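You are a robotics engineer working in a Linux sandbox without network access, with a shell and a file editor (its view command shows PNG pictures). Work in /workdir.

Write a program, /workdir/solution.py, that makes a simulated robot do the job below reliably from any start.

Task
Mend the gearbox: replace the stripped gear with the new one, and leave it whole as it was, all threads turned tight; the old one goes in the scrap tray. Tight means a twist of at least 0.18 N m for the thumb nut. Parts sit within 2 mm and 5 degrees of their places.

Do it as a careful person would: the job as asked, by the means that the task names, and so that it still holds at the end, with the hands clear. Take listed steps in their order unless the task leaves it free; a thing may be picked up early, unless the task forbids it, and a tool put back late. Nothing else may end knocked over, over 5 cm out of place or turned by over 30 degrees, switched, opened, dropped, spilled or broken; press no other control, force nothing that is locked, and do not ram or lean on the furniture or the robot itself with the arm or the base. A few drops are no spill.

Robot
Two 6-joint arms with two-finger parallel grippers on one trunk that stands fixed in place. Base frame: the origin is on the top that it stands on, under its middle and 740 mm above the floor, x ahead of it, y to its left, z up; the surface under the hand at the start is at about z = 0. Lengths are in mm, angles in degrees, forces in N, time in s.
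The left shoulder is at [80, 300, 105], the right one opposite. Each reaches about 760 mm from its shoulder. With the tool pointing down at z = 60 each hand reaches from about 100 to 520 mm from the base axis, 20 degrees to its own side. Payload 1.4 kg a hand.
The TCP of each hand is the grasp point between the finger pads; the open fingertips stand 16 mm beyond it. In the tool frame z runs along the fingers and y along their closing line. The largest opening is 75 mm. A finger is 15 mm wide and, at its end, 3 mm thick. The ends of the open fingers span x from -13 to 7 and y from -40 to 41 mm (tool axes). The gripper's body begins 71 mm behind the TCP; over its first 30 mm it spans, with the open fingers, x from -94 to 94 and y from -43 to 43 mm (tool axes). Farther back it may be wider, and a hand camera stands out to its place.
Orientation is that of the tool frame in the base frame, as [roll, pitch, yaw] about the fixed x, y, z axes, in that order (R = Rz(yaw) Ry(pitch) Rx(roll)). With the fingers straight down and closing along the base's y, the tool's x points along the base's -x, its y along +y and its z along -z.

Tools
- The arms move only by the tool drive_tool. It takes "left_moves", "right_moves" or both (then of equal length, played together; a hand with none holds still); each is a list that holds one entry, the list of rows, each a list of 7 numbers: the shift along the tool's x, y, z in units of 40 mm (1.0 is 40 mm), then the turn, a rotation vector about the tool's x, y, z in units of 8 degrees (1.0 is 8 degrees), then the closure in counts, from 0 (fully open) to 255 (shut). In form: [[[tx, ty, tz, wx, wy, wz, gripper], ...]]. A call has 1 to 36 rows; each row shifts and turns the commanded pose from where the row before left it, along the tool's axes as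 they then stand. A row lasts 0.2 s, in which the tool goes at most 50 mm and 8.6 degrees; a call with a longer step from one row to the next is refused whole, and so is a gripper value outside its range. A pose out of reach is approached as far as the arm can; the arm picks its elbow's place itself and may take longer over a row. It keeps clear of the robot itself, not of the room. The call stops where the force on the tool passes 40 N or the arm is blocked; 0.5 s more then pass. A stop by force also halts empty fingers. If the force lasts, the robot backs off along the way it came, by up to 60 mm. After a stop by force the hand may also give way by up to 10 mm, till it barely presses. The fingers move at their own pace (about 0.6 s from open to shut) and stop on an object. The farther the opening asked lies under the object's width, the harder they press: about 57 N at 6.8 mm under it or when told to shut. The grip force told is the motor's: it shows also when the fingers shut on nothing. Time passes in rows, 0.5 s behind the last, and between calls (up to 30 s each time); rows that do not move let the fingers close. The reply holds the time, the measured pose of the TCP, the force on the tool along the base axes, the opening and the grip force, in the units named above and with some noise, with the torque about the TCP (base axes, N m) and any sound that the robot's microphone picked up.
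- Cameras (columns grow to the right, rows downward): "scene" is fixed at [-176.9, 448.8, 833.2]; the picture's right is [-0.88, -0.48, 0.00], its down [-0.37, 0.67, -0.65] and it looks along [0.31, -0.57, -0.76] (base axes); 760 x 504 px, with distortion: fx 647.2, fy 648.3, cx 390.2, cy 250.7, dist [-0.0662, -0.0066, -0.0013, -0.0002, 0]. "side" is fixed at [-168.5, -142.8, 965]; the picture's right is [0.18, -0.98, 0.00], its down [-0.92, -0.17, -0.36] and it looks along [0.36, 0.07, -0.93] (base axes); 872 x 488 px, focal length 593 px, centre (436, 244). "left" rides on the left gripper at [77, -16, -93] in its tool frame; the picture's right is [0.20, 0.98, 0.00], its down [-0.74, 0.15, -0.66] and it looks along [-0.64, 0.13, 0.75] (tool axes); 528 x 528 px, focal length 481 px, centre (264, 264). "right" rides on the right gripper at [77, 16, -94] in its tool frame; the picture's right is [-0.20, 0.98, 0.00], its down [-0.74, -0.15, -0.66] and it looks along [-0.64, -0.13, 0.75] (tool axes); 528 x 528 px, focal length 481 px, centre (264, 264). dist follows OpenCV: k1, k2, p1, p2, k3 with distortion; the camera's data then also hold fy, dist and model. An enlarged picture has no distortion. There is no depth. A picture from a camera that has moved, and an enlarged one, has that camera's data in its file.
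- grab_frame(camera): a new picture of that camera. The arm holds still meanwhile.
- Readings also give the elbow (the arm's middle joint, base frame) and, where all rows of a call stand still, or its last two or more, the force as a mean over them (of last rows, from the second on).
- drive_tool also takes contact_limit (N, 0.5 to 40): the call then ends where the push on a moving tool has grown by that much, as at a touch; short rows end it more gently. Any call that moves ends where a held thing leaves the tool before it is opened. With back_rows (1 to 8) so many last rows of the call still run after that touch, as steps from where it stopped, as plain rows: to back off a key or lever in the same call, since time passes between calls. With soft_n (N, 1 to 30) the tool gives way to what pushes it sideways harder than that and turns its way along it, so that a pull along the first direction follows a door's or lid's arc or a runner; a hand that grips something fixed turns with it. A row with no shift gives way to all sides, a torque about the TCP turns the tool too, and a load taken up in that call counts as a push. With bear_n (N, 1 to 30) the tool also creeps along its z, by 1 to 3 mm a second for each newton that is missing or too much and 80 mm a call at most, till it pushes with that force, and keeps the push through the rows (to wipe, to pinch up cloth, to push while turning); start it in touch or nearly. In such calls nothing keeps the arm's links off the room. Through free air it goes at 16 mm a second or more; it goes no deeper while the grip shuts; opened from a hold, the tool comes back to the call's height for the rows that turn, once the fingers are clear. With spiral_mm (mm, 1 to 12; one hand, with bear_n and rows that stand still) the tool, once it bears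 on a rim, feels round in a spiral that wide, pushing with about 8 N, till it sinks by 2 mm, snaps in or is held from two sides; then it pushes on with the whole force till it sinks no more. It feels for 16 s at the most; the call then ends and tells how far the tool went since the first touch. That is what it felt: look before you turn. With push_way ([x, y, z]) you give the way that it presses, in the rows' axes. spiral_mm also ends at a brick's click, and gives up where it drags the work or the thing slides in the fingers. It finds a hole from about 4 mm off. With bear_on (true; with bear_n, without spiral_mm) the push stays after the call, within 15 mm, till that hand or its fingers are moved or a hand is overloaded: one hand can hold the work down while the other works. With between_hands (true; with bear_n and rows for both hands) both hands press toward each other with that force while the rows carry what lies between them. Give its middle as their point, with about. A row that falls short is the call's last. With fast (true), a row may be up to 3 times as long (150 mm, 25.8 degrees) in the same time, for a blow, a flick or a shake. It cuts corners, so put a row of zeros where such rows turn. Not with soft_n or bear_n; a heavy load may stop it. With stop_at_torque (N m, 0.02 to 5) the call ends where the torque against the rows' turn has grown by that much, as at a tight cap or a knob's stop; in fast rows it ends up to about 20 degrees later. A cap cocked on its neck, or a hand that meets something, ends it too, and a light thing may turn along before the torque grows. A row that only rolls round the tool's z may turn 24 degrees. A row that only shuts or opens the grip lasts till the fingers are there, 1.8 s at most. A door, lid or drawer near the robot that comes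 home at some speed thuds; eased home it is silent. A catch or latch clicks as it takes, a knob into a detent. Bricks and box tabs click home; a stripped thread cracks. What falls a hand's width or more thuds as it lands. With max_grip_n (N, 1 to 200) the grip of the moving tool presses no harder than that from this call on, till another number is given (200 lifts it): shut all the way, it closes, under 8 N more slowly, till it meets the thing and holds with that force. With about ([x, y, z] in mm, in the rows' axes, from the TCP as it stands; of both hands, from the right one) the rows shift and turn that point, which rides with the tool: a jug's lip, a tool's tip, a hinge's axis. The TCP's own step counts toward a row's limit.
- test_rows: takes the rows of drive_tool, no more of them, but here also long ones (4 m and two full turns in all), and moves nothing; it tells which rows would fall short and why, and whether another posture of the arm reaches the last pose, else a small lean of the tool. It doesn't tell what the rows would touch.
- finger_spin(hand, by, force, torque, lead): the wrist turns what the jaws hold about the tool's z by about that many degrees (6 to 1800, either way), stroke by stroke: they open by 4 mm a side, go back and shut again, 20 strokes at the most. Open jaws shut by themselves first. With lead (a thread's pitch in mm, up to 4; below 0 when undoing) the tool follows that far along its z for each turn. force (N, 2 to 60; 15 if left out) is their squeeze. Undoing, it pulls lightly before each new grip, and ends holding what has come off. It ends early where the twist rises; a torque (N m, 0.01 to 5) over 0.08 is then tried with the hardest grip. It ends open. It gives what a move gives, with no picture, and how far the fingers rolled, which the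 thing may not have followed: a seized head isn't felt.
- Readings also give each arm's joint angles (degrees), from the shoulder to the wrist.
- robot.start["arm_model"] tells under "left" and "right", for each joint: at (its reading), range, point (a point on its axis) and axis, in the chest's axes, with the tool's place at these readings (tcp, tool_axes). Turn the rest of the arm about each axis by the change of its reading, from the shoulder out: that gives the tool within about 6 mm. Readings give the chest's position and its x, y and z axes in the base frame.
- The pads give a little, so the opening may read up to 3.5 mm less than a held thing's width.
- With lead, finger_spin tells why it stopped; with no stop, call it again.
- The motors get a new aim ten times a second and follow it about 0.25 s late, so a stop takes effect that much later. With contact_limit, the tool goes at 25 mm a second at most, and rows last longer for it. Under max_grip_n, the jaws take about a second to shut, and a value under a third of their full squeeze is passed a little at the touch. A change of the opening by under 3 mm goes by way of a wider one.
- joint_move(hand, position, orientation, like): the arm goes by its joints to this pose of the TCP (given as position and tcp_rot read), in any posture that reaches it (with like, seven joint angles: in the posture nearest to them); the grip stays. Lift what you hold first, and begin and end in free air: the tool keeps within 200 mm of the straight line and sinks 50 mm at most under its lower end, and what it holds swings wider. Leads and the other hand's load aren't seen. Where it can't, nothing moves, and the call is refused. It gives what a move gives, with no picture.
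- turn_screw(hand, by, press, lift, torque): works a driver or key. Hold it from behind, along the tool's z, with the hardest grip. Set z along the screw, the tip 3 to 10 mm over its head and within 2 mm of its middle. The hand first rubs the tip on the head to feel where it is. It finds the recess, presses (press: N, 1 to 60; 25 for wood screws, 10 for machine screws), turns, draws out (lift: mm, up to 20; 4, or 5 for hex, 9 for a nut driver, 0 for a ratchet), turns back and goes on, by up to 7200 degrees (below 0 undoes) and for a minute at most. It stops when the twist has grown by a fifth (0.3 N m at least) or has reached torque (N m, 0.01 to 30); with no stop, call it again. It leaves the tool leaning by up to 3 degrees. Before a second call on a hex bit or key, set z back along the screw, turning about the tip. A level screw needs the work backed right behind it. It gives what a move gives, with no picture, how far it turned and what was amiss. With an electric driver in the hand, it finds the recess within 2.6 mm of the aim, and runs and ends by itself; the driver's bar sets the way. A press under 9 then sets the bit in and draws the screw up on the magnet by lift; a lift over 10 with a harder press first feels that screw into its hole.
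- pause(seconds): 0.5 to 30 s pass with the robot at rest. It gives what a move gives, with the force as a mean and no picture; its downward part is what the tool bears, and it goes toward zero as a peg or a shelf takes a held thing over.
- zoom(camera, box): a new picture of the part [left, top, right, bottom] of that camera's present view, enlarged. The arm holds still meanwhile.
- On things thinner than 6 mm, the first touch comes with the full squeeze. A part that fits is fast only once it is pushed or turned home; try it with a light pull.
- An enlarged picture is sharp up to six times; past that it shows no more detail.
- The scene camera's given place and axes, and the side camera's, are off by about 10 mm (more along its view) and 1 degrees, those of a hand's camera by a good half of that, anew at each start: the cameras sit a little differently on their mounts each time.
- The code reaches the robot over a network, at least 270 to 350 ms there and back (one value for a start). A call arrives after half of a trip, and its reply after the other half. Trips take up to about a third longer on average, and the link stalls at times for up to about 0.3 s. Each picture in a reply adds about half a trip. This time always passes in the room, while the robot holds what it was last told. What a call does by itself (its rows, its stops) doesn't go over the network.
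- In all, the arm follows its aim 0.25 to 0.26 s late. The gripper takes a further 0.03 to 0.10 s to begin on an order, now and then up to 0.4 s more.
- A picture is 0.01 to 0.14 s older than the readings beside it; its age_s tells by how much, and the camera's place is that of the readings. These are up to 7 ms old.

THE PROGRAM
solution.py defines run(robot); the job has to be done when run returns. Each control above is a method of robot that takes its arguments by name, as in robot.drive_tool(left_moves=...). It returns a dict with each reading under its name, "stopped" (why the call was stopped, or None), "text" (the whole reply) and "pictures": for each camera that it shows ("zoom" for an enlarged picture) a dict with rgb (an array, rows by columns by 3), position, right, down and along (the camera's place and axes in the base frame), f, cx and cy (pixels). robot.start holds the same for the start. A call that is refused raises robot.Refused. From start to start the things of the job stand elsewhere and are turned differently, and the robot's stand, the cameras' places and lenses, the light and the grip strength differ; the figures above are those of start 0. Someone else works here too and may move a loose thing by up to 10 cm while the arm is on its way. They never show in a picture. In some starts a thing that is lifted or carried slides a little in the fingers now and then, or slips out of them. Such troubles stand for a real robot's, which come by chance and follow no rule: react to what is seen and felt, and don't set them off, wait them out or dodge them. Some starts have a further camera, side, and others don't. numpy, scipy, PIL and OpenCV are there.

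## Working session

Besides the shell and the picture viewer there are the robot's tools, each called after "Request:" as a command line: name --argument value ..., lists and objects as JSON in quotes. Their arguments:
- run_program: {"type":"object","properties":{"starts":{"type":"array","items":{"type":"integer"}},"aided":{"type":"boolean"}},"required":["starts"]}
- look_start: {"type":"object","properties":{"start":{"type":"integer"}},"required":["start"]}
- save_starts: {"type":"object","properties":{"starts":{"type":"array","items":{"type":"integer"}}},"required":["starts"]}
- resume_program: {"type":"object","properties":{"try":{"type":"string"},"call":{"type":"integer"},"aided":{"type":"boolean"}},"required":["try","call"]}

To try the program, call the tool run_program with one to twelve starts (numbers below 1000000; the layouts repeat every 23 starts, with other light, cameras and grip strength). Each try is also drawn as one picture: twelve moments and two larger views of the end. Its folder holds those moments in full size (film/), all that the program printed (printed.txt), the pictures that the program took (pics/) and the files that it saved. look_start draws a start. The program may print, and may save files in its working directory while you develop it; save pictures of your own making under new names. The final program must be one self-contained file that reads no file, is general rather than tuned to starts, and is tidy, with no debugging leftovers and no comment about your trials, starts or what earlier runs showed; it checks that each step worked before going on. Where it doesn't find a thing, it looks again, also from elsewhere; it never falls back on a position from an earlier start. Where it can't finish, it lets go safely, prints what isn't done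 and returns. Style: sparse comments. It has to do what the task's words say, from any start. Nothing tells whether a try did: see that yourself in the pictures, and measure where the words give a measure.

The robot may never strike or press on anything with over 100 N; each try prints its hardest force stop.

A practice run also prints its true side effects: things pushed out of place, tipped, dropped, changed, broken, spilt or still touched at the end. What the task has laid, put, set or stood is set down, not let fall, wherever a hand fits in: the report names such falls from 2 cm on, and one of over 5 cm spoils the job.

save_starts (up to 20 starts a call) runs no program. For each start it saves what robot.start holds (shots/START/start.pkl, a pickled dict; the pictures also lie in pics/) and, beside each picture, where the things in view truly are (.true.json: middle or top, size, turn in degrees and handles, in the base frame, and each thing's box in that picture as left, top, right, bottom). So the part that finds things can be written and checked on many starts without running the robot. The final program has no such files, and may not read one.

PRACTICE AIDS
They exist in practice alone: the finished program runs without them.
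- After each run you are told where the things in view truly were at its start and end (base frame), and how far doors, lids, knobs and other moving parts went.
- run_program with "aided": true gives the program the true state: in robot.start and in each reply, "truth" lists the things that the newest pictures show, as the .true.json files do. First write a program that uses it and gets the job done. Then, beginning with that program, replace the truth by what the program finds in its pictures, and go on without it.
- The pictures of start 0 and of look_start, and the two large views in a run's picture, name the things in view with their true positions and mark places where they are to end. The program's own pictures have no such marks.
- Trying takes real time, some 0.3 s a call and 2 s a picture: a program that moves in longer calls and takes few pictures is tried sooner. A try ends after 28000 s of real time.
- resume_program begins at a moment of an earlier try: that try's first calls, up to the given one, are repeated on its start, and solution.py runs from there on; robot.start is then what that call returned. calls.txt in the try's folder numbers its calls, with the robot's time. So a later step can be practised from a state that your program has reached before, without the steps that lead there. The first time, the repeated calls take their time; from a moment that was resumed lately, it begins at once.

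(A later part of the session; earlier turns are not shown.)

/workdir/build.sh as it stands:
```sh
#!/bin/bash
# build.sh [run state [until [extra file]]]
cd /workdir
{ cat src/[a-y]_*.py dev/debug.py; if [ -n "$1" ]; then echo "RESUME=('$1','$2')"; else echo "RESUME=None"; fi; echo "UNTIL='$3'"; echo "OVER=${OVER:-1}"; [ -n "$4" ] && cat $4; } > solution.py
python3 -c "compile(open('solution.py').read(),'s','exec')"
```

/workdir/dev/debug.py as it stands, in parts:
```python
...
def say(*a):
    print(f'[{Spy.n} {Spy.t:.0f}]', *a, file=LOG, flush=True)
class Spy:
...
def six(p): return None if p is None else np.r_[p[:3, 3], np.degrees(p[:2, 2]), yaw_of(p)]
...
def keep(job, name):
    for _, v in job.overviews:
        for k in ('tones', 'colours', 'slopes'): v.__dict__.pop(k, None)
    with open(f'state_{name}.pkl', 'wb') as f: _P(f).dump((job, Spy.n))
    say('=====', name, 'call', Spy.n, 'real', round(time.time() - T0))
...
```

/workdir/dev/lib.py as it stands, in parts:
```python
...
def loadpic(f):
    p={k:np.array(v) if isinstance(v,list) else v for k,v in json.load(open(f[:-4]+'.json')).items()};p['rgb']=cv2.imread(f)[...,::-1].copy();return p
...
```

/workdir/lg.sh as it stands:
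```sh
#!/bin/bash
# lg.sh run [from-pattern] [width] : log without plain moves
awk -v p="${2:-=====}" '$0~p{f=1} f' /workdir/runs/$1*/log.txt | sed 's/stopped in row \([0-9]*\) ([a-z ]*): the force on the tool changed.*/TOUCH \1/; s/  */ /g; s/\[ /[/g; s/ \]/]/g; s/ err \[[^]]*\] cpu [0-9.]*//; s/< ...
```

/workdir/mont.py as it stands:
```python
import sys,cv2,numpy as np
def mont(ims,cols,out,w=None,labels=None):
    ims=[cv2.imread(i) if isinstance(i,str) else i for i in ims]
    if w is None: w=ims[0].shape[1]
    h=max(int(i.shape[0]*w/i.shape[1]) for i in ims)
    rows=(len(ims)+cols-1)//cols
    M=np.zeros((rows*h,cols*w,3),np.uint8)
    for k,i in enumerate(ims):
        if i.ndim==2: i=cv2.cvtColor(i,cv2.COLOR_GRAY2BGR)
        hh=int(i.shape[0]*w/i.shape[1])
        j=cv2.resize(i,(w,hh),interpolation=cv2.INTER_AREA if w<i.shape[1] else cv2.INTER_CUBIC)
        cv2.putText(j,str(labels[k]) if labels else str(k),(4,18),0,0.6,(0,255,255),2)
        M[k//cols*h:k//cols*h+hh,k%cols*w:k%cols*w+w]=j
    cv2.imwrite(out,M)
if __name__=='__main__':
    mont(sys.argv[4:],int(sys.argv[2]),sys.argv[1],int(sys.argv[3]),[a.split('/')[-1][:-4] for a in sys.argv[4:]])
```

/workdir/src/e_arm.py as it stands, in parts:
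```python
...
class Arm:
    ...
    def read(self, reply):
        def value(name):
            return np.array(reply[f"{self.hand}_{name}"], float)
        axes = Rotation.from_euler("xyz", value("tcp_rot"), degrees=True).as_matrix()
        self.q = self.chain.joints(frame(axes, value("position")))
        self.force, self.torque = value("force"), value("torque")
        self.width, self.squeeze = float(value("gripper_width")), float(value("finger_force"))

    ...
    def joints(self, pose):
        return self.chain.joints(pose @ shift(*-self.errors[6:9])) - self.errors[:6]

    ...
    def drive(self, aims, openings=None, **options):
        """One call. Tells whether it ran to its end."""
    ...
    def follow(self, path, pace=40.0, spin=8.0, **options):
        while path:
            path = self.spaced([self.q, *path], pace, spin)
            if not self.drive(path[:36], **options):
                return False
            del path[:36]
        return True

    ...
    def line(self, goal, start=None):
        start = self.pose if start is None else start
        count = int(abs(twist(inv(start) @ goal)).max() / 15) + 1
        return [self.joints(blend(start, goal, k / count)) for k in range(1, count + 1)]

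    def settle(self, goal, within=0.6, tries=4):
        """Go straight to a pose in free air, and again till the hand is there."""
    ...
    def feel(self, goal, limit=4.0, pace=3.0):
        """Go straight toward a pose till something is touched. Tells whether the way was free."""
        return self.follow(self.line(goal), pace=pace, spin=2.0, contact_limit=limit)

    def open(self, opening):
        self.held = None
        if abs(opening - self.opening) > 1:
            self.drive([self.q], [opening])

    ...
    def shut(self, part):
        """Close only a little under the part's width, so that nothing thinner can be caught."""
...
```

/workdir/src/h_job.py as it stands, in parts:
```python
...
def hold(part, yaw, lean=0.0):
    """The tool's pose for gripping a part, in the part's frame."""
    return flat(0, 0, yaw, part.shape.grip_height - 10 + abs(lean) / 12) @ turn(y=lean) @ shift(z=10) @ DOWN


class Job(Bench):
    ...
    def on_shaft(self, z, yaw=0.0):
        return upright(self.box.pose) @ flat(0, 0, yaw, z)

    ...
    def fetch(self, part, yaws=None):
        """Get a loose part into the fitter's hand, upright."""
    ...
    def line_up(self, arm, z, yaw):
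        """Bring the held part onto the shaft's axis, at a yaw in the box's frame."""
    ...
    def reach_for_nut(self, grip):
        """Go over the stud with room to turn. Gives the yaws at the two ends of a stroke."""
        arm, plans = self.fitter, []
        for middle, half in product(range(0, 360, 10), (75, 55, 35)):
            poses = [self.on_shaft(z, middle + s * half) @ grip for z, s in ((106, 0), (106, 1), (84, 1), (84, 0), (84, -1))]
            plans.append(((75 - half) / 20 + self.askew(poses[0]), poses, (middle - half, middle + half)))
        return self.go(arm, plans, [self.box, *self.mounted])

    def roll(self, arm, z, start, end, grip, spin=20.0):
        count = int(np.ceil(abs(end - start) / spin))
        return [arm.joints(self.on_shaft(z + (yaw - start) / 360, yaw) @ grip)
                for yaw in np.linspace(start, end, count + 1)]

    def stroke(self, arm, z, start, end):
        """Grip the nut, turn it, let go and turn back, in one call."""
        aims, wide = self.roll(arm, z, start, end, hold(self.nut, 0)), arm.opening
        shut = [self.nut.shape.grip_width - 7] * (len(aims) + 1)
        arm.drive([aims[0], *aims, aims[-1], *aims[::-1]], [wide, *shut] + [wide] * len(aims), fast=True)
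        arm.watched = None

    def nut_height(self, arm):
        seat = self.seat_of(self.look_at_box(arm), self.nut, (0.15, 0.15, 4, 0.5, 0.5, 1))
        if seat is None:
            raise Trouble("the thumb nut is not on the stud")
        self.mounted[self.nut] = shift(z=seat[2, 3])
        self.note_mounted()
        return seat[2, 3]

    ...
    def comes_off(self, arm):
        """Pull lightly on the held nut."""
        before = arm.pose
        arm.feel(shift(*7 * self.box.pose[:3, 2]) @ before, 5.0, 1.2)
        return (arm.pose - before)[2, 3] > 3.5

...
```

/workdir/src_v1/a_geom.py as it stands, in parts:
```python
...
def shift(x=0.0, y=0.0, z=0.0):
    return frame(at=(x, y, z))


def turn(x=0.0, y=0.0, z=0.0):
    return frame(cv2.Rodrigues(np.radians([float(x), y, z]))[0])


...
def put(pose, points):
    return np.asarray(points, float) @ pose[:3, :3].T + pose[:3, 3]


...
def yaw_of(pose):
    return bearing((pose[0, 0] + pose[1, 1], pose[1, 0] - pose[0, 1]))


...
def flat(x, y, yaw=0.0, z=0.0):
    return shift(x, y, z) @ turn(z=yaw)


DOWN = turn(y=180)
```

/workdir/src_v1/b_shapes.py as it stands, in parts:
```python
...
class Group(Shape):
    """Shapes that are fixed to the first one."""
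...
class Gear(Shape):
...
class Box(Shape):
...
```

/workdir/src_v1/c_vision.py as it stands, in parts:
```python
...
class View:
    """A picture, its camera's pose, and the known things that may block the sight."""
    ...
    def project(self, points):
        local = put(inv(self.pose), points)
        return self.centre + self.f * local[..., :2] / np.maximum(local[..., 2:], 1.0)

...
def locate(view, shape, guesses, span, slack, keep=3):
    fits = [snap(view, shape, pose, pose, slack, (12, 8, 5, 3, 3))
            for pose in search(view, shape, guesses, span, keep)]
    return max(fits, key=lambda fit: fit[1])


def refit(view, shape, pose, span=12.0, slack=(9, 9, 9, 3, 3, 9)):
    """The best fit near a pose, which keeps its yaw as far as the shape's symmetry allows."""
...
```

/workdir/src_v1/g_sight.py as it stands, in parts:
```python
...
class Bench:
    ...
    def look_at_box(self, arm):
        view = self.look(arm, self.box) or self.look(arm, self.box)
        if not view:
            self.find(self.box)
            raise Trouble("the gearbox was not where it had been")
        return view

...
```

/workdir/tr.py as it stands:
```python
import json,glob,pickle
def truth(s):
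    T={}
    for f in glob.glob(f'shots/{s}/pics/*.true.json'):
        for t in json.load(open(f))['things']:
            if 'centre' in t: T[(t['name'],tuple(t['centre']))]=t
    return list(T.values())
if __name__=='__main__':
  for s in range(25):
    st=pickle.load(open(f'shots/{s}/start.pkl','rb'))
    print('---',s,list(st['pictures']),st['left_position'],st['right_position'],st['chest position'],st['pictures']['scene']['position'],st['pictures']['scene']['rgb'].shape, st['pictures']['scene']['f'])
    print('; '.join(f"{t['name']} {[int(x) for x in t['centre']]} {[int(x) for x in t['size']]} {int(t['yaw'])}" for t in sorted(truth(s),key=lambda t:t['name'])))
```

```bash
cd /workdir && cat > dev/x1.py <<'EOF'
def exp(job, robot):
    arm, nut = job.fitter, job.nut
    job.fetch(nut)
    arm.grip = arm.grip @ turn(z=-yaw_of(DOWN @ arm.grip))
    end, start = job.reach_for_nut(inv(arm.grip))
    job.line_up(arm, 95, start)
    def tool(z, yaw): return job.box.pose @ flat(0, 0, yaw, z) @ inv(arm.grip)
    def sits(): return six(inv(job.box.pose) @ arm.pose @ arm.grip)
    say('range', start, end, sits())
EOF
python3 - <<'EOF'
import pickle
s=pickle.load(open('/workdir/shots/1/start.pkl','rb'))
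print(s['arm_model']['right']['range'])
EOF
cat > dev/x1.py <<'EOF'
def exp(job, robot):
    arm, nut = job.fitter, job.nut
    job.fetch(nut)
    arm.grip = arm.grip @ turn(z=-yaw_of(DOWN @ arm.grip))
    end, start = np.array(job.reach_for_nut(inv(arm.grip))) - yaw_of(job.box.pose)
    job.line_up(arm, 95, start)
    def tool(z, yaw): return job.box.pose @ flat(0, 0, yaw, z) @ inv(arm.grip)
    def sits(): return six(inv(job.box.pose) @ arm.pose @ arm.grip)
    say('range', start, end, sits())
    job.rng = start, end
    keep(job, 'above')
    yaw = start
    for k in range(5):
        arm.feel(tool(86, yaw), 3.0, 1.5)
        say('down', sits())
        z = sits()[2]
        arm.follow([arm.joints(tool(z, yaw - d)) for d in (10, 20, 30)], bear_n=3)
        yaw -= 30
        say('turned', sits())
        off = job.comes_off(arm)
        say('comes off', off, sits())
        job.look_at_box(arm)
        if not off: break
    keep(job, 'started')
EOF
./build.sh 015_start1 remove_cover "" dev/x1.py
```

```text
[[-148.0, 173.0], [-88.0, 118.0], [0.0, 0.0], [2.0, 175.0], [-88.0, 88.0], [2.0, 178.0], [-118.0, 118.0]]
```

Request:
resume_program --try "015_start1" --call 63

```text
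start 1: the program ran to its end; ended at 176 s after 25 calls; force stops 0; side effects: drive knob is still touched; picture: runs/016_start1/film.png
truly, at the start (base frame, mm): wrist gearbox middle [311.0, -164.0, 46.0], turned -91.0 degrees; steel pinion middle [312.0, -129.0, 56.0], turned -76.0 degrees; output gear middle [311.0, -210.0, 56.0], turned -82.0 degrees; new gear middle [133.0, -152.0, 10.0], turned -124.0 degrees; clear cover middle [311.0, -164.0, 76.0], turned -91.0 degrees; thumb nut middle [311.0, -164.0, 93.0], turned -91.0 degrees; stripped gear middle [311.0, -164.0, 56.0], turned -91.0 degrees; scrap tray top [210.0, 180.0, 4.0], turned -90.0 degrees; lid middle [525.0, 240.0, 153.0], turned -80.0 degrees; penetrating oil can middle [525.0, 240.0, 81.0], turned -80.0 degrees; spacer sleeve middle [260.0, 290.0, 15.0], turned -80.0 degrees; leaflet middle [478.0, -80.0, 133.0], turned -86.0 degrees; scrap tray middle [210.0, 180.0, 15.0], turned -90.0 degrees; parts bin middle [525.0, -510.0, 63.0], turned -90.0 degrees
truly, at the end (base frame, mm): wrist gearbox middle [311.0, -164.0, 46.0], turned -91.0 degrees; steel pinion middle [312.0, -129.0, 56.0], turned -76.0 degrees; output gear middle [311.0, -210.0, 56.0], turned -82.0 degrees; new gear middle [133.0, -152.0, 10.0], turned -124.0 degrees; clear cover middle [311.0, -165.0, 76.0], turned -90.0 degrees; thumb nut middle [311.0, -164.0, 99.0], turned -58.0 degrees; stripped gear middle [311.0, -164.0, 56.0], turned -90.0 degrees; scrap tray top [210.0, 180.0, 4.0], turned -90.0 degrees; leaflet middle [478.0, -80.0, 133.0], turned -86.0 degrees; spacer sleeve middle [260.0, 290.0, 15.0], turned -80.0 degrees; scrap tray middle [210.0, 180.0, 15.0], turned -90.0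 degrees; lid middle [525.0, 240.0, 153.0], turned -80.0 degrees; penetrating oil can middle [525.0, 240.0, 81.0], turned -80.0 degrees; parts bin middle [525.0, -510.0, 63.0], turned -90.0 degrees
```

```bash
cd /workdir && ./lg.sh 016_start1 "." 220; cat runs/016_start1/printed.txt | tail; tail -3 runs/016_start1/calls.txt
```

```text
[64 146] r open<pick_up<fetch<exp 1 p [187.9 -76.4 54.7] F [0.5 -0.4 -0.4] Tz 0.04 w 52.1 0.1
[64 146] ranked r 122 [0.1 0.1 0.1 0.1] [61. 8. 112. 60. 90. -2.] cpu 0.1
[67 149] r approach<go<pick_up 1 p [186.7 -75.7 55.9] F [0.5 0.4 0.7] Tz 0.04 w 52.1 0.1
[68 149] look r thumb nut [186.8 -78. 2.3 0.6 -0.2 119.7] 0.82
[69 150] r settle<pick_up 2 p [186.9 -78.9 35.8] F [0.8 0.7 0.4] Tz 0.0 w 52.1 0.0
[69 150] settled [1.3 -0.3 -0.8 -0.1 0.1 0.1]
[70 150] look r thumb nut [186.7 -78.6 2.5 0.5 -0.3 119.7] 0.81
[71 152] r settle<pick_up 2 p [187.4 -78.9 20.] F [0.3 0.4 0.] Tz 0.03 w 52.1 0.0
[71 152] settled [0.5 -0.5 0.2 0. 0.2 0.1]
[72 154] r shut<pick_up<fetch<exp 2 p [187. -78.7 18.9] F [-0.5 -1.2 0.5] Tz 0.01 w 29.9 52.7
[73 156] r pick_up<fetch<exp 3 p [187.3 -78.4 38.6] F [-0.3 -0.9 -0.5] Tz -0.01 w 29.9 53.1
[74 156] grip thumb nut [1.1 -0.2 -19. 0. -0.3 59.8]
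[74 156] ranked r 42 [2.9 2.9 2.9 3.] [25. 12. 92. 77. 90. 22.] cpu 0.1
[77 161] r approach<go<reach_for_nut 13 p [310.7 -166.1 124.7] F [1.2 -0.5 0.5] Tz 0.02 w 29.9 53.1
[78 161] grip thumb nut [0.9 -0.1 -18.8 0.2 -0.6 0.]
[78 161] look r gearbox [312.8 -164.7 -0.2 -0.2 0. -90.7] 0.85 sits [1.5 -1.1 107.4 -0.1 0.5 90.9]
[79 165] r settle<line_up 13 p [313.3 -163.1 112.6] F [0.6 1.1 -0.3] Tz -0.03 w 29.9 53.0
[80 166] r settle<line_up 1 p [313.1 -163.7 111.1] F [1.1 0.5 -0.3] Tz -0.01 w 29.9 53.6
[80 166] settled [-0.2 -0.4 0.5 0.2 -0.2 -0.4]
[81 166] grip thumb nut [1.2 -0.2 -19.2 0.2 -0.3 0.]
[81 166] look r gearbox [312. -163.8 -0.1 -0.1 -0.1 -90.6] 0.83 sits [1. -0.2 93.6 -0. -0.5 165.8]
[82 168] r settle<line_up 1 p [313.5 -162.2 112.8] F [-1. -0.3 -1.3] Tz -0.02 w 29.9 53.4
[83 169] r settle<line_up 1 p [313. -162.5 111.8] F [0.5 -0.7 0.2] Tz -0.04 w 29.9 53.7
[83 169] settled [0. -0.1 0.4 -0. 0.2 -0.]
[84 169] grip thumb nut [1.3 -0.2 -19.4 0.1 -0.3 0.]
[84 169] look r gearbox [311.7 -164.2 -0.1 -0.2 -0. -90.7] 0.82 sits [-0.6 -0.4 94. 0.1 0.1 165.7]
[84 169] range 165.65566696822856 15.655666968228559 [-0.6 -0.4 94. 0.1 0.1 165.7]
[84 169] ===== above call 84 real 289
[85 172] r feel<exp 6 contact_limit=3.0 p [313.6 -163.2 107.2] F [2. -1.2 0.9] Tz 0.01 w 29.9 53.8 TOUCH 5
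[85 172] down [0.6 0.8 89.7 -0.1 -0. 165.9]
[86 174] r exp 4 bear_n=3 p [312.8 -164.3 106.9] F [-1. -0.3 2.7] Tz 0.01 w 29.9 53.1
[86 174] turned [0.9 0.3 89.4 -0. -0.2 136.1]
[87 176] r feel<comes_off<exp 6 contact_limit=5.0 p [313.2 -164.6 107.2] F [1.1 -0.3 0.2] Tz 0.04 w 29.9 53.3 TOUCH 4
[87 176] comes off False [1.2 0.7 89.7 -0. -0.2 136.]
[88 176] grip thumb nut [1.1 -0.3 -19.3 0.9 -0.4 0.]
[88 176] look r gearbox [311.5 -164.9 0.2 0.1 -0. -90.9] 0.82 sits [0.2 0.2 89.2 -0.5 0.1 136.2]
[88 176] ===== started call 88 real 306
86 173.9 s drive_tool
87 175.5 s drive_tool
88 175.8 s grab_frame
```

```bash
cd /workdir && cat > dev/x2.py <<'EOF'
def exp(job, robot):
    arm, nut = job.fitter, job.nut
    job.fetch(nut, lambda: [(0, yaw_of(arm.pose @ DOWN) + 90)])
    arm.grip = arm.grip @ turn(z=-yaw_of(DOWN @ arm.grip))
    wend, wstart = job.reach_for_nut(inv(arm.grip))
    end, start = np.array([wend, wstart]) - yaw_of(job.box.pose)
    def tool(z, yaw): return job.box.pose @ flat(0, 0, yaw, z) @ inv(arm.grip)
    def sits(): return six(inv(job.box.pose) @ arm.pose @ arm.grip)
    for yaw in (start, start - 100):
        job.line_up(arm, 95, yaw)
        y0 = yaw
        for k in range(2):
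            arm.feel(tool(86, yaw), 3.0, 1.5)
            say('down', sits())
            z = sits()[2]
            arm.follow([arm.joints(tool(z, yaw - d)) for d in (10, 20, 30)], bear_n=3)
            yaw -= 30
            say('turned', sits())
            off = job.comes_off(arm)
            say('comes off', off, sits())
            if not off: break
        if y0 == start and not off:
            z = sits()[2]
            arm.follow([arm.joints(tool(z, y)) for y in np.linspace(yaw, y0 + 12, 5)])
            off = job.comes_off(arm)
            say('undone, comes off', off, sits())
            if not off: break
    if off: return
    arm.open(48)
    z = 89.9
    job.mounted[nut] = shift(z=z)
    arm.follow(arm.line(job.on_shaft(z, wstart) @ hold(nut, 0)))
    for k in range(20):
        if k % 3 == 0 or z < 85.5: z = job.nut_height(arm)
        if z < 85.0: break
        job.stroke(arm, z, wstart, wend)
        z -= 150 / 360
    job.rng = wstart, wend
    keep(job, 'near')
    for k in range(5):
        arm.settle(job.on_shaft(z, wstart) @ hold(nut, 0), 1.0, 2)
        nut.pose = job.on_shaft(z)
        arm.shut(nut)
        aims = job.roll(arm, z, wstart, wend, hold(nut, 0), 6.0)
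        if not arm.drive(aims[1:], stop_at_torque=0.1): break
        arm.held = None
        arm.drive([arm.q, *aims[::-3]], [arm.opening] + [48] * len(aims[::-3]), fast=True)
        z = job.nut_height(arm)
    say(Spy.last['text'])
    for k in range(30):
        r = robot.pause(seconds=0.5); arm.read(r)
        say('step', k, 'yaw', round(yaw_of(arm.pose @ DOWN), 1), 'T', *arm.torque)
        arm.drive([arm.joints(arm.pose @ turn(z=2))])
EOF
./build.sh 015_start1 remove_cover "" dev/x2.py
```

```text
(no output)
```

Request:
resume_program --try "015_start1" --call 63

```text
start 1: the program ran to its end; ended at 390 s after 130 calls; force stops 0; side effects: drive knob is still touched; picture: runs/017_start1/film.png
truly, at the start (base frame, mm): wrist gearbox middle [311.0, -164.0, 46.0], turned -91.0 degrees; steel pinion middle [312.0, -129.0, 56.0], turned -76.0 degrees; output gear middle [311.0, -210.0, 56.0], turned -82.0 degrees; new gear middle [133.0, -152.0, 10.0], turned -124.0 degrees; clear cover middle [311.0, -164.0, 76.0], turned -91.0 degrees; thumb nut middle [311.0, -164.0, 93.0], turned -91.0 degrees; stripped gear middle [311.0, -164.0, 56.0], turned -91.0 degrees; scrap tray top [210.0, 180.0, 4.0], turned -90.0 degrees; lid middle [525.0, 240.0, 153.0], turned -80.0 degrees; penetrating oil can middle [525.0, 240.0, 81.0], turned -80.0 degrees; spacer sleeve middle [260.0, 290.0, 15.0], turned -80.0 degrees; leaflet middle [478.0, -80.0, 133.0], turned -86.0 degrees; scrap tray middle [210.0, 180.0, 15.0], turned -90.0 degrees; parts bin middle [525.0, -510.0, 63.0], turned -90.0 degrees
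truly, at the end (base frame, mm): wrist gearbox middle [315.0, -166.0, 46.0], turned -94.0 degrees; steel pinion middle [317.0, -130.0, 56.0], turned -80.0 degrees; output gear middle [311.0, -211.0, 56.0], turned -86.0 degrees; new gear middle [133.0, -152.0, 10.0], turned -124.0 degrees; clear cover middle [315.0, -166.0, 76.0], turned -95.0 degrees; thumb nut middle [315.0, -166.0, 93.0], turned 86.0 degrees; stripped gear middle [315.0, -166.0, 56.0], turned -94.0 degrees; scrap tray top [210.0, 180.0, 4.0], turned -90.0 degrees; leaflet middle [478.0, -80.0, 133.0], turned -86.0 degrees; spacer sleeve middle [260.0, 290.0, 15.0], turned -80.0 degrees; scrap tray middle [210.0, 180.0, 15.0], turned -90.0 degrees; lid middle [525.0, 240.0, 153.0], turned -80.0 degrees; penetrating oil can middle [525.0, 240.0, 81.0], turned -80.0 degrees; parts bin middle [525.0, -510.0, 63.0], turned -90.0 degrees
```

```bash
cd /workdir && ./lg.sh 017_start1 "." 200 | grep -v "settle\|grip thumb\|look r\|pause\|^left_\|^chest\|exp 1 p\|exp 0 " | sed 's/^\(.*\) fast=True/\1/' | cut -c1-170
```

```text
[64 146] ranked r 5 [0.5 3.2 5.1 6.2] [71. -1. 122. 60. 90. -86.] cpu 0.0
[67 151] r approach<go<pick_up 12 p [183.7 -75.3 55.8] F [-0.9 -1.2 -0.2] Tz 0.03 w 52.1 0.1
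[74 159] r shut<pick_up<fetch<exp 2 p [186.2 -76. 20.8] F [0.3 -0.7 0.2] Tz -0.05 w 30.0 53.1
[75 160] r pick_up<fetch<exp 3 p [185.7 -76.4 40.7] F [0.2 -0.2 -1.5] Tz -0.03 w 30.0 52.7
[76 160] ranked r 42 [2.9 2.9 3. 3.] [24. 12. 92. 77. 89. 22.] cpu 0.1
[79 167] r approach<go<reach_for_nut 22 p [312.1 -166.6 124.5] F [-1.1 -0.5 0.] Tz 0.02 w 30.0 52.6
[88 179] r feel<exp 6 contact_limit=3.0 p [314.3 -162.8 108.9] F [-0.4 -0.4 -1.9] Tz 0.0 w 30.0 52.7 TOUCH 6
[88 179] down [0.6 1.1 90. -0.2 0.1 165.8]
[89 181] r exp 4 bear_n=3 p [313.9 -163.7 108.3] F [0. -0.6 3.5] Tz 0.04 w 29.9 52.9
[89 181] turned [0.5 0.8 89.4 -0.1 -0.6 136.2]
[90 182] r feel<comes_off<exp 6 contact_limit=5.0 p [314. -163.9 108.7] F [2.1 -0.1 1.4] Tz -0.02 w 29.9 53.3 TOUCH 3
[90 182] comes off False [0.6 0.9 89.8 0.1 -0.7 136.1]
[91 184] r exp 6 p [313.1 -161.5 109.1] F [2. -0.5 0.7] Tz -0.01 w 29.9 52.6
[92 187] r feel<comes_off<exp 6 contact_limit=5.0 p [313. -161.7 115.6] F [0.5 -0.3 0.1] Tz 0.03 w 29.9 53.1
[92 187] undone, comes off True [-0.3 -0. 96.7 0. 0.3 177.1]
[97 197] r feel<exp 7 contact_limit=3.0 p [312. -164.5 108.5] F [-0.9 0.7 -1.7] Tz 0.01 w 29.9 52.7 TOUCH 7
[97 197] down [-0.3 0.2 90.2 0.3 -0.1 65.2]
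[98 198] r exp 4 bear_n=3 p [311.3 -164.2 108.2] F [0.6 0.1 2.9] Tz 0.01 w 29.9 53.1
[98 198] turned [-0.6 0.6 89.9 0.1 -0.1 36.4]
[99 200] r feel<comes_off<exp 6 contact_limit=5.0 p [311. -163.8 108.4] F [1. 0.7 1.] Tz -0.01 w 29.9 52.8 TOUCH 4
[99 200] comes off False [-1. 0.3 90.1 0. -0. 36.4]
[101 206] r exp 17 p [313.2 -161.9 108.6] F [1.6 -0.3 1.1] Tz 0.04 w 48.1 0.0
[102 206] seat thumb nut [0.3 0. 89.8 -0.5 0.2 -0.] 0.78
[103 212] r stroke<exp 20 p [314.9 -162. 106.6] F [-0.4 0.3 0.5] Tz 0.01 w 47.6 0.0
[104 217] r stroke<exp 20 p [312.6 -161. 107.4] F [0.6 0.5 0.8] Tz -0.02 w 47.6 0.0
[105 223] r stroke<exp 20 p [313.4 -162.1 107.] F [1.1 0.9 1.] Tz -0.02 w 47.5 0.0
[106 223] seat thumb nut [0.3 0.1 88.8 -0.6 0.4 -0.] 0.8
[107 229] r stroke<exp 20 p [314.7 -161. 106.1] F [-0.1 0.1 -0.2] Tz -0.02 w 47.5 0.2
[108 234] r stroke<exp 20 p [313.9 -162.3 107.1] F [-1.2 -0.3 -0.8] Tz -0.03 w 47.5 0.1
[109 240] r stroke<exp 20 p [313.8 -162.6 105.] F [1. 0.4 0.5] Tz 0.03 w 48.3 0.1
[110 240] seat thumb nut [0.2 -0. 86.7 -0.3 0. -0.] 0.77
[111 247] r stroke<exp 20 p [315.9 -162. 105.2] F [1.3 0.5 -0.2] Tz -0.04 w 48.2 0.0
[112 252] r stroke<exp 20 p [312.9 -163.2 104.4] F [1.5 0.7 0.1] Tz -0.02 w 48.1 0.2
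[113 258] r stroke<exp 20 p [315.4 -160.9 104.1] F [1.4 0. 0.5] Tz 0.02 w 47.9 0.0
[114 258] seat thumb nut [0.3 0. 86.2 -0.7 0.3 -0.] 0.79
[115 265] r stroke<exp 20 p [313.7 -162.4 105.3] F [0.9 0.7 0.4] Tz -0.01 w 47.9 0.1
[116 271] r stroke<exp 20 p [314.3 -162.6 102.7] F [-0.2 0.5 0.4] Tz -0.02 w 47.9 0.0
[117 271] seat thumb nut [0.3 0. 85.4 -0.7 0.4 -0.] 0.78
[118 278] r stroke<exp 20 p [314.9 -162.6 103.9] F [0.1 0.8 -0.9] Tz 0.01 w 47.9 0.1
[119 278] seat thumb nut [0.2 0. 84.9 -0.7 0.3 -0.] 0.79
[119 278] ===== near call 119 real 240
[122 283] r shut<exp 2 p [314.1 -161.6 102.7] F [1.3 -1.9 0.4] Tz 0.03 w 30.0 52.9
[123 292] r exp 25 stop_at_torque=0.1 p [311. -163.8 101.7] F [1.8 1.3 1.5] Tz 0.03 w 30.0 52.6
[124 295] r exp 10 p [313.9 -163.1 103.4] F [-0.7 0.2 1.1] Tz 0.0 w 48.1 0.1
[125 295] seat thumb nut [0.2 -0. 84.6 -0.5 0.4 -0.] 0.79
[127 299] r shut<exp 2 p [314.3 -163.1 102.2] F [0.4 -0.9 0.6] Tz -0.03 w 29.9 53.0
[128 308] r exp 25 stop_at_torque=0.1 p [311.2 -163.9 101.5] F [1.5 2. -0.3] Tz -0.02 w 30.2 53.0
[129 311] r exp 10 p [315.1 -163.5 104.] F [1.8 0.4 0.5] Tz 0.0 w 48.0 0.0
[130 311] seat thumb nut [0.2 -0. 84.1 -0.6 0.3 -0.] 0.79
[132 315] r shut<exp 2 p [314. -162.2 102.6] F [-0.7 -1.4 0.1] Tz -0.02 w 29.9 53.3
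[133 318] r exp 25 stop_at_torque=0.1 p [313.6 -164.5 102.3] F [-1. 0.1 0.5] Tz 0.02 w 29.9 52.4 stopped in row 8 (right hand): the torque grew by the amount asked; the c
[133 318] time: 318.5
right_position: [313.6, -164.5, 102.3]
right_tcp_rot: [179.9, 0.4, -143.9]
right_force: [-1.0, 0.1, 0.5]
right_torque: [0.02, 0.09, 0.02]
right_gripper_width: 29.9
right_finger_force: 52.4
right_joint angles: [29.1, 12.7, 0.0, 95.5, 71.4, 89.9, -7.0]
right_elbow: [128.6, -261.8, 361.9]
right joints allow a turn about the tool's z of: [130.0, -110.0]
stopped in row 8 (right hand): the torque grew by the amount asked; the commanded pose is now the measured one
[134 320] r run<<module><_run_code<_run_module_as_main 0 seconds=0.5 p [313.6 -164.4 102.3] F [-0.3 0. -0.7] Tz 0.0 w 29.9 52.9
[134 320] step 0 yaw 33.4 T 0.06 0.02 0.0
[136 322] r run<<module><_run_code<_run_module_as_main 0 seconds=0.5 p [313.8 -164.9 102.2] F [-0.7 -1.4 -0.3] Tz 0.06 w 29.9 53.5
[136 322] step 1 yaw 32.5 T 0.02 0.01 0.06
[138 325] r run<<module><_run_code<_run_module_as_main 0 seconds=0.5 p [313.8 -165. 102.2] F [0.2 -0.9 -0.8] Tz 0.07 w 29.9 52.9
[138 325] step 2 yaw 30.6 T -0.02 0.0 0.07
[140 327] r run<<module><_run_code<_run_module_as_main 0 seconds=0.5 p [313.9 -165.1 102.2] F [-1.6 1.7 0.2] Tz 0.03 w 29.9 52.8
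[140 327] step 3 yaw 28.5 T -0.13 -0.07 0.03
[142 329] r run<<module><_run_code<_run_module_as_main 0 seconds=0.5 p [313.9 -165.2 102.1] F [-0.7 0.3 0.1] Tz 0.11 w 29.9 52.8
[142 329] step 4 yaw 26.5 T -0.04 -0.03 0.11
[144 332] r run<<module><_run_code<_run_module_as_main 0 seconds=0.5 p [313.8 -165.2 102.2] F [0.3 0.1 -0.2] Tz 0.07 w 29.9 52.7
[144 332] step 5 yaw 24.9 T -0.02 -0.02 0.07
[146 334] r run<<module><_run_code<_run_module_as_main 0 seconds=0.5 p [313.7 -165.2 102.2] F [0. 1.5 1.] Tz 0.13 w 29.9 53.1
[146 334] step 6 yaw 22.9 T -0.17 -0.09 0.13
[148 336] r run<<module><_run_code<_run_module_as_main 0 seconds=0.5 p [313.7 -165.2 102.2] F [0.1 1.6 0.7] Tz 0.14 w 29.9 53.0
[148 336] step 7 yaw 20.9 T -0.12 -0.1 0.14
[150 339] r run<<module><_run_code<_run_module_as_main 0 seconds=0.5 p [313.6 -165.3 102.3] F [-1. 1.1 0.2] Tz 0.09 w 29.9 52.7
[150 339] step 8 yaw 19.0 T -0.06 -0.04 0.09
[152 342] r run<<module><_run_code<_run_module_as_main 0 seconds=0.5 p [313.6 -165.3 102.2] F [0.8 2.4 1.] Tz 0.21 w 29.9 53.1
[152 342] step 9 yaw 17.2 T -0.15 -0.06 0.21
[154 344] r run<<module><_run_code<_run_module_as_main 0 seconds=0.5 p [313.5 -165.4 102.2] F [0.3 0.6 1.3] Tz 0.17 w 29.9 53.1
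[154 344] step 10 yaw 15.0 T -0.16 0.03 0.17
[156 346] r run<<module><_run_code<_run_module_as_main 0 seconds=0.5 p [313.4 -165.5 102.2] F [0. 0.8 1.] Tz 0.21 w 29.9 52.9
[156 346] step 11 yaw 13.2 T 0.1 -0.01 0.21
[158 349] r run<<module><_run_code<_run_module_as_main 0 seconds=0.5 p [313.4 -165.5 102.2] F [0. 1.3 1.9] Tz 0.17 w 30.0 52.9
[158 349] step 12 yaw 11.4 T -0.08 -0.02 0.17
[160 351] r run<<module><_run_code<_run_module_as_main 0 seconds=0.5 p [313.3 -165.6 102.3] F [-0.8 2.3 -0.1] Tz 0.22 w 30.0 53.3
[160 351] step 13 yaw 9.2 T -0.37 -0.08 0.22
[162 353] r run<<module><_run_code<_run_module_as_main 0 seconds=0.5 p [313.2 -165.6 102.2] F [-0.5 1. -0.2] Tz 0.17 w 30.0 53.2
[162 353] step 14 yaw 7.8 T 0.07 -0.08 0.17
[164 356] r run<<module><_run_code<_run_module_as_main 0 seconds=0.5 p [313.1 -165.7 102.2] F [-1.6 0. -0.2] Tz 0.24 w 30.0 53.0
[164 356] step 15 yaw 5.8 T -0.08 -0.05 0.24
[166 358] r run<<module><_run_code<_run_module_as_main 0 seconds=0.5 p [313.2 -165.7 102.2] F [0.2 1.5 2.2] Tz 0.21 w 30.0 53.1
[166 358] step 16 yaw 3.6 T -0.12 -0.06 0.21
[168 360] r run<<module><_run_code<_run_module_as_main 0 seconds=0.5 p [313.1 -165.8 102.2] F [-1.4 0.1 0.2] Tz 0.27 w 30.0 53.2
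[168 360] step 17 yaw 1.7 T 0.12 -0.19 0.27
[170 363] r run<<module><_run_code<_run_module_as_main 0 seconds=0.5 p [313.1 -165.8 102.2] F [-0.2 1. 0.7] Tz 0.34 w 30.0 53.4
[170 363] step 18 yaw 0.2 T -0.1 -0.03 0.34
[172 365] r run<<module><_run_code<_run_module_as_main 0 seconds=0.5 p [313. -165.9 102.2] F [1.2 1.9 2.1] Tz 0.36 w 30.0 53.9
[172 365] step 19 yaw -1.7 T -0.34 0.15 0.36
[174 368] r run<<module><_run_code<_run_module_as_main 0 seconds=0.5 p [312.9 -165.9 102.1] F [-0.9 2. -1.] Tz 0.41 w 30.0 53.9
[174 368] step 20 yaw -3.6 T -0.42 0.13 0.41
[176 370] r run<<module><_run_code<_run_module_as_main 0 seconds=0.5 p [312.9 -165.9 102.1] F [-0.8 0. 0.3] Tz 0.36 w 30.0 53.6
[176 370] step 21 yaw -5.4 T 0.28 -0.17 0.36
[178 372] r run<<module><_run_code<_run_module_as_main 0 seconds=0.5 p [312.8 -165.9 102.1] F [-0.3 1.3 1.4] Tz 0.38 w 30.0 53.5
[178 372] step 22 yaw -7.5 T -0.18 -0.02 0.38
[180 375] r run<<module><_run_code<_run_module_as_main 0 seconds=0.5 p [312.7 -165.9 102.1] F [0.5 3.5 0.7] Tz 0.52 w 30.0 54.4
[180 375] step 23 yaw -9.4 T -0.48 0.02 0.52
[182 377] r run<<module><_run_code<_run_module_as_main 0 seconds=0.5 p [312.6 -166. 101.9] F [-0.3 0.6 2.5] Tz 0.34 w 30.0 53.5
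[182 377] step 24 yaw -11.4 T 0.1 -0.21 0.34
[184 379] r run<<module><_run_code<_run_module_as_main 0 seconds=0.5 p [312.9 -166.3 102.1] F [0.7 0.9 -0.5] Tz 0.41 w 30.0 53.4
[184 379] step 25 yaw -13.3 T -0.05 -0.08 0.41
[186 382] r run<<module><_run_code<_run_module_as_main 0 seconds=0.5 p [312.9 -166.3 101.9] F [-0.4 0.8 -0.9] Tz 0.46 w 30.0 53.3
[186 382] step 26 yaw -14.6 T 0.18 -0.32 0.46
[188 384] r run<<module><_run_code<_run_module_as_main 0 seconds=0.5 p [313.5 -166.4 101.8] F [0.2 -0.8 0.2] Tz 0.44 w 30.1 53.2
[188 384] step 27 yaw -17.0 T 0.01 -0.17 0.44
[190 387] r run<<module><_run_code<_run_module_as_main 0 seconds=0.5 p [313.6 -166.7 102.1] F [-0.9 1.7 -0.4] Tz 0.44 w 30.1 54.0
[190 387] step 28 yaw -18.8 T 0.0 -0.23 0.44
[192 389] r run<<module><_run_code<_run_module_as_main 0 seconds=0.5 p [314. -166.8 102.2] F [1.3 0.4 0.4] Tz 0.44 w 30.1 53.9
[192 389] step 29 yaw -21.1 T -0.02 -0.21 0.44
```

```bash
cd /workdir && ./lg.sh 015_start4 "===== fit_new_gear" 200 | grep -v "r settle" | sed -n 12,40p | cut -c1-190; ./lg.sh 015_start1 "===== fit_new_gear" 200 | grep -v "r settle" | sed -n 20,42p | cut -c1-190
```

```text
[139 234] look r new gear [185.7 -219.4 0. 0.2 0.3 15.2] 0.88
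[141 236] settled [0.1 -0.4 0.2 0.2 0.1 0.2] lag [-0.9 -0.5 0.3 0.5 0.8 -0.]
[142 238] r shut<pick_up<fetch<fit_new_gear 2 p [180.6 -218.9 25.1] F [0.1 0.1 3.5] Tz 0.01 w 16.6 37.6
[143 239] r pick_up<fetch 3 p [181. -217.7 43.9] F [-0.2 0.3 -1.] Tz 0.01 w 16.6 37.4
[144 239] grip new gear [0.8 -0.4 -26.4 -0.2 0.6 25.6]
[144 239] ranked r 11 [2.3 2.4 2.5 2.5] [46. 21. 79. 81. 89. 33.] cpu 0.0
[147 244] r approach<go 14 p [266.7 -54.1 134.7] F [-1.5 -1.9 -0.8] Tz -0.03 w 16.6 37.4
[148 244] grip new gear [0.7 -0.4 -26.3 0.1 0.4 25.5]
[148 244] look r gearbox [270.7 -46.2 -0.2 -0. -0. -71.2] 0.92 sits [6.3 -0.7 109.2 0.3 -0.3 112.]
[148 244] mesh [0.1 0.1]
[149 244] grip new gear [0.7 -0.4 -26.3 0. 0.5 25.4]
[149 244] look r gearbox [270.6 -46.2 -0.1 -0. 0. -71.2] 0.92 sits [6.3 -0.7 109.2 0.2 -0.3 112.]
[151 247] settled [-0.4 0. 0.7 0.1 -0.3 -0.3] lag [-0.5 0.5 -0.1 0.5 0.3 0.5]
[152 247] grip new gear [0.7 -0.4 -26.2 0. 0.5 25.4]
[152 247] look r gearbox [270.6 -46.2 -0.1 0. -0. -71.2] 0.93 sits [-0.3 0.3 94.5 -0.1 -0.5 113.]
[153 250] r feel<slide_on 13 contact_limit=5.0 p [264.9 -46.8 105.9] F [0.4 -1.1 -0.7] Tz 0.0 w 16.6 37.7 TOUCH 6
[154 251] r feel<slide_on 8 contact_limit=5.0 p [265.2 -47.1 105.9] F [-0.4 1. -0.1] Tz 0.01 w 16.6 37.6 TOUCH 3
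[155 252] r feel<slide_on 8 contact_limit=5.0 p [264.8 -46.8 105.8] F [-0.4 -1.5 0.4] Tz 0.0 w 16.6 37.3 TOUCH 2
[155 252] TROUBLE Trouble the new gear does not go onto the shaft
[155 252] Traceback (most recent call last):
 File "solution.py", line 1400, in run
 step()
 ~~~~^^
 File "solution.py", line 1303, in fit_new_gear
 self.slide_on(self.new, np.arange(16) * 22.5)
 ~~~~~~~~~~~~~^^^^^^^^^^^^^^^^^^^^^^^^^^^^^^^^
 File "solution.py", line 1185, in slide_on
 raise Trouble(f"the {part.name} does not go onto the shaft")
 the new gear does not go onto the shaft
[144 249] look r gearbox [315.5 -163.1 -0.3 0. -0. -90.4] 0.88 sits [-0.5 -1.4 103.5 -0.2 -0.3 -157.5]
[144 249] mesh [11.2 2.]
[145 249] grip new gear [0.3 -0.3 -26.4 0.3 0.1 -8.8]
[145 249] look r gearbox [315.6 -163.2 -0.2 0. -0. -90.5] 0.88 sits [-0.6 -1.4 103.5 -0.2 -0.4 -157.5]
[148 254] settled [0.5 -0.2 0.3 -0.1 -0.3 0.] lag [-0.8 -0.6 0.9 -0.6 -0.2 -0.3]
[149 254] grip new gear [0.3 -0.3 -26.4 0.3 0.1 -8.8]
[149 254] look r gearbox [315.7 -163.5 -0.1 0. -0. -90.6] 0.87 sits [-0.1 -0.4 94.5 0.2 0.4 -150.7]
[150 258] r feel<slide_on 13 contact_limit=5.0 p [313.5 -162. 89.3] F [0.4 0.4 -0.2] Tz -0.05 w 16.3 40.0 TOUCH 13
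[151 259] r feel<slide_on 3 contact_limit=5.0 p [313.7 -162.3 82.9] F [-0.4 0.9 0.] Tz -0.01 w 16.3 40.0
[152 259] grip new gear [0.2 -0.3 -26.3 0.4 0.2 -9.]
[152 259] look r gearbox [315.5 -163.5 -0.1 -0.2 0.2 -90.6] 0.84 sits [-0.3 0. 57.5 0.9 -0. -151.]
[155 263] settled [-0.7 -0.5 -0. 0.2 0.2 0.1] lag [-1.3 -0.5 0.7 0. -0.3 -0.8]
[156 263] grip new gear [0.3 -0.4 -26.3 0.3 0.4 -9.1]
[156 263] look r gearbox [315. -163.1 0.3 -0.1 0.2 -90.5] 0.84 sits [-0.3 -0.1 56.4 0.4 -0.3 -151.2]
[157 267] r feel<slide_on 7 contact_limit=4.0 p [313.7 -161.8 70.5] F [-1.4 0.7 1.2] Tz -0.02 w 16.3 39.8 TOUCH 7
[157 267] height 45.2
[158 268] r open<slide_on<fit_new_gear 1 p [313.7 -161.7 70.5] F [-0.4 0.2 0.5] Tz 0.02 w 32.2 0.2
[159 270] r slide_on<fit_new_gear 4 p [311.2 -162.5 119.7] F [-0.6 -0.5 0.1] Tz 0.0 w 32.2 0.0
[160 270] look r gearbox [315.2 -162.9 0. 0.1 -0. -90.5] 0.88
[160 270] seat new gear [-0.2 -0.1 45.4 -0.1 0.1 -150.8] 0.87
[160 270] ===== fit_cover call 160 real 458
[161 272] r open<pick_up<fetch<fit_cover 1 p [311.6 -162.4 120.2] F [-0.7 -0.4 -0.7] Tz 0.02 w 46.0 0.1
[161 272] ranked r 45 [0.2 0.4 0.4 0.8] [-7. 1. 120. 59. 90. -50.] cpu 0.0
```

```bash
cd /workdir && cat dev/lib.py; ls runs/015_start4 runs/015_start4/pics | tr '\n' ' ' | cut -c1-1800
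```

```text
import glob,sys,json,pickle,time,os
sys.path.insert(0,'/workdir')
for _f in sorted(glob.glob('/workdir/src/[a-y]_*.py')): exec(compile(open(_f).read(),_f,'exec'))
from mont import mont
from tr import truth
np.set_printoptions(precision=2,suppress=True,linewidth=200)
def loadpic(f):
    p={k:np.array(v) if isinstance(v,list) else v for k,v in json.load(open(f[:-4]+'.json')).items()};p['rgb']=cv2.imread(f)[...,::-1].copy();return p
def start(s): return pickle.load(open(f'/workdir/shots/{s}/start.pkl','rb'))
def tool(r,h): return frame(Rotation.from_euler('xyz',r[h+'_tcp_rot'],degrees=True).as_matrix(),r[h+'_position'])
def MOUNT(h):
    s=1 if h=='right' else -1
    return camera_pose(dict(position=[77.45,16*s,-92.9],right=[-.2028*s,.9792,0],down=[-.7385,-.1529*s,-.6567],along=[-.643,-.1332*s,.7542]))
def over(view,items,k=2,crop=None):
    im=cv2.resize(view.rgb[...,::-1],None,fx=k,fy=k,interpolation=cv2.INTER_CUBIC);U=[]
    for shape,pose in items:
        e=visible_edges(view,shape,pose)
        for u in (view.project(put(pose,e[:,:3]))+.5)*k-.5:
            U.append(u);cv2.circle(im,(int(round(u[0]*8)),int(round(u[1]*8))),7,(255,0,255),-1,cv2.LINE_AA,3)
    if crop and U:
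        U=np.array(U);c=(U.min(0)+U.max(0))/2;r=int((U.max(0)-U.min(0)).max()+2*crop);im=cv2.getRectSubPix(im,(r,r),tuple(c))
    return im
def bundle(views,poses,priors,slack,make,g,gs,iters=(4,3,3,3,3,3)):
    "joint fit of geometry g and poses; make(g,i) gives the shape"
    g=np.array(g,float);g0=g.copy();n=len(g)
    for reach in iters:
        H=np.diag(1/np.square(gs*np.ones(n)));b=-H@(g-g0);keep=[];sc=[]
        for i,v in enumerate(views):
            sh=make(g,i);eye=put(inv(poses[i]),v.pose[:3,3]);E=sh.edges(eye);ok=v.sees(put(poses[i],E[:,:3]),[(sh,poses[i])]);E=E[ok]
            px,nr=drawn(v,E,poses[i]);off,sure=edge_peaks(v,px,nr,reach,sh.faint)
            w=sure*np.exp(-.5*(off/(reach*.35))**2);w/=w.sum(1,keepdims=True)+.15;W=w.sum(1);r=w@off;sc.append(W.mean())
            Jp=np.array([((v.project(put(poses[i]@untwist(e),E[:,:3]))-px)*nr).sum(1) for e in 1e-3*np.eye(6)]).T*1e3
            Jg=np.array([((v.project(put(poses[i],make(g+e,i).edges(eye)[ok,:3]))-px)*nr).sum(1) for e in 1e-6*np.eye(n)]).T*1e6
            S=np.diag(1/np.square(slack,dtype=float));A=(Jp.T*W)@Jp+S;B=(Jp.T*W)@Jg;a=Jp.T@r-S@twist(inv(priors[i])@poses[i])
            H+=(Jg.T*W)@Jg-B.T@inv(A)@B;b+=Jg.T@r-B.T@inv(A)@a;keep.append((A,B,a))
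        dg=inv(H)@b;g+=dg
        for i,(A,B,a) in enumerate(keep): poses[i]=poses[i]@untwist(inv(A)@(a-B@dg))
    return g,np.sqrt(np.diag(inv(H))),np.array(sc)
runs/015_start4: calls.txt film film.png heights.png log.txt o010_gearbox.jpg o015_gearbox.jpg o017_gearbox.jpg o019_gearbox.jpg o021_gearbox.jpg o022_gearbox.jpg o027_gearbox.jpg o031_gearbox.jpg o035_gearbox.jpg o039_gearbox.jpg o043_gearbox.jpg o064_nut.jpg o069_gearbox.jpg o073_gearbox.jpg o085_cover.jpg o094_tray.jpg o102_gearbox.jpg o105_gearbox.jpg o114_tray.jpg o119_tray.jpg o124_gear.jpg o131_gear.jpg o136_gear.jpg o139_gear.jpg o148_gearbox.jpg o149_gearbox.jpg o152_gearbox.jpg pics printed.txt solution.py state_fit_new_gear.pkl state_remove_cover.pkl state_remove_nut.pkl state_scrap_old_gear.pkl state_survey.pkl  runs/015_start4/pics: 000_left.json 000_left.png 000_right.json 000_right.png 000_scene.json 000_scene.png 000_side.json 000_side.png 002_left.json 002_left.png 005_right.json 005_right.png 006_scene.json 006_scene.png 007_side.json 007_side.png 011_right.json 011_right.png 017_right.json 017_right.png 020_right.json 020_right.png 022_right.json 022_right.png 025_right.json 025_right.png 026_right.json 026_right.png 032_right.json 032_right.png 039_right.json 039_right.png 046_right.json 046_right.png 053_right.json 053_right.png 060_right.json 060_right.png 076_right.json 076_right.png 086_right.json 086_right.png 092_right.json 092_right.png 096_right.json 096_right.png 101_right.json 101_right.png 110_right.json 110_right.png 111_scene.json 111_scene.png 112_side.json 112_side.png 119_left.json 119_left.png 128_right.json 128_right.png 132_right.json 132_right.png 137_right.json 137_right.png 142_right.json 142_right.png 148_right.json 148_right.png 153_right.json 153_right.png 154_scene.json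 154_scene.png 155_side.json 155_side.png 160_right.json 160_right.png 166_right.json 166_right.png 169_right.json 169_right.png 174_right.json 174_right.png 
```

```bash
cd /workdir && python3 - <<'EOF'
import cv2,numpy as np
a=[cv2.imread(f'runs/015_start4/pics/{n}_right.png') for n in ('174',)]
import glob
fs=sorted(glob.glob('runs/015_start4/pics/*_right.png'))[-3:]
print(fs)
ims=[cv2.resize(cv2.imread(f)[120:420,110:410],None,fx=2,fy=2,interpolation=cv2.INTER_CUBIC) for f in (fs[0],fs[-1])]
cv2.imwrite('v/a.png',np.hstack(ims))
EOF
```

```text
['runs/015_start4/pics/179_right.png', 'runs/015_start4/pics/180_right.png', 'runs/015_start4/pics/183_right.png']
```

View /workdir/v/a.png

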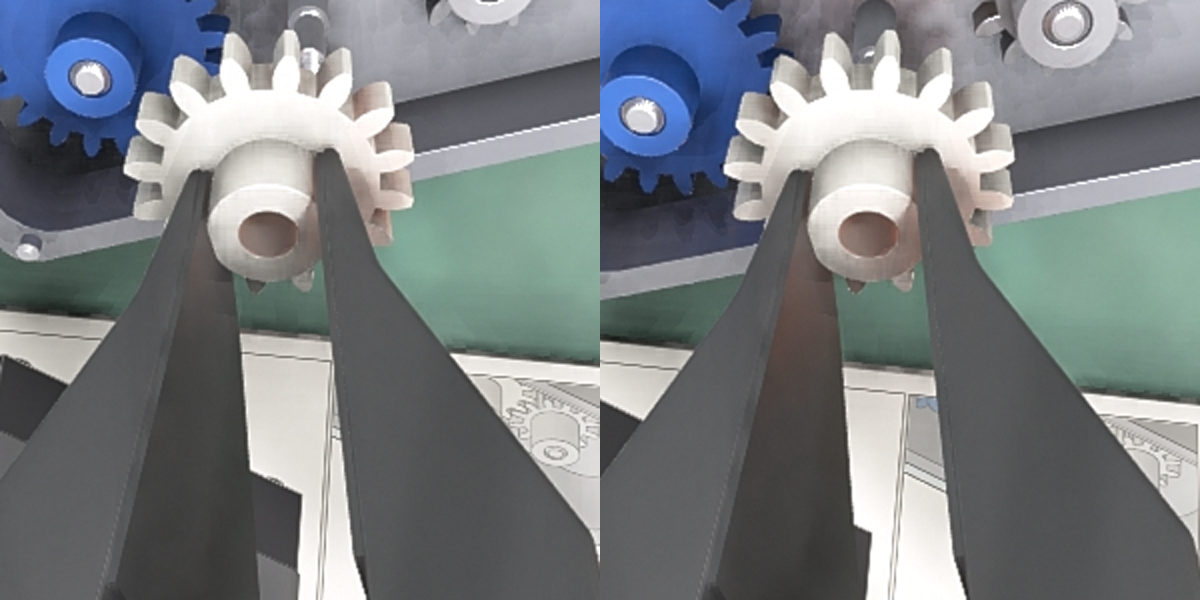

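```bash
cd /workdir && python3 - <<'EOF'
exec(open('dev/lib.py').read())
import cv2
out=[]
for f in ('runs/015_start4/pics/128_right.png','runs/015_start4/pics/132_right.png'):
    p=loadpic(f);v=View(p)
    sh=Group(Box(),(Gear(16),shift(z=46)))
    pose,sc=locate(v,sh,[flat(266,-47,y) for y in range(-85,-55,3)],30,(9,9,9,3,3,9));pose,sc=refit(v,sh,pose);print(sc)
    k=5;im=cv2.resize(v.rgb[...,::-1],None,fx=k,fy=k,interpolation=cv2.INTER_CUBIC)
    for z in (66,70,75,80,85,91):
        u=(v.project(put(pose,(0,0,z)))+.5)*k;cv2.line(im,(int(u[0]+85),int(u[1])),(int(u[0]+115),int(u[1])),(255,0,255),1);cv2.putText(im,str(z),(int(u[0]+120),int(u[1])),0,.5,(255,0,255))
    c=(v.project(put(pose,(0,0,78)))+.5)*k
    out.append(cv2.getRectSubPix(im,(400,500),tuple(c)))
cv2.imwrite('v/a.png',np.hstack(out))
EOF
```

```text
0.4749161933416876
0.7778921882730709
```

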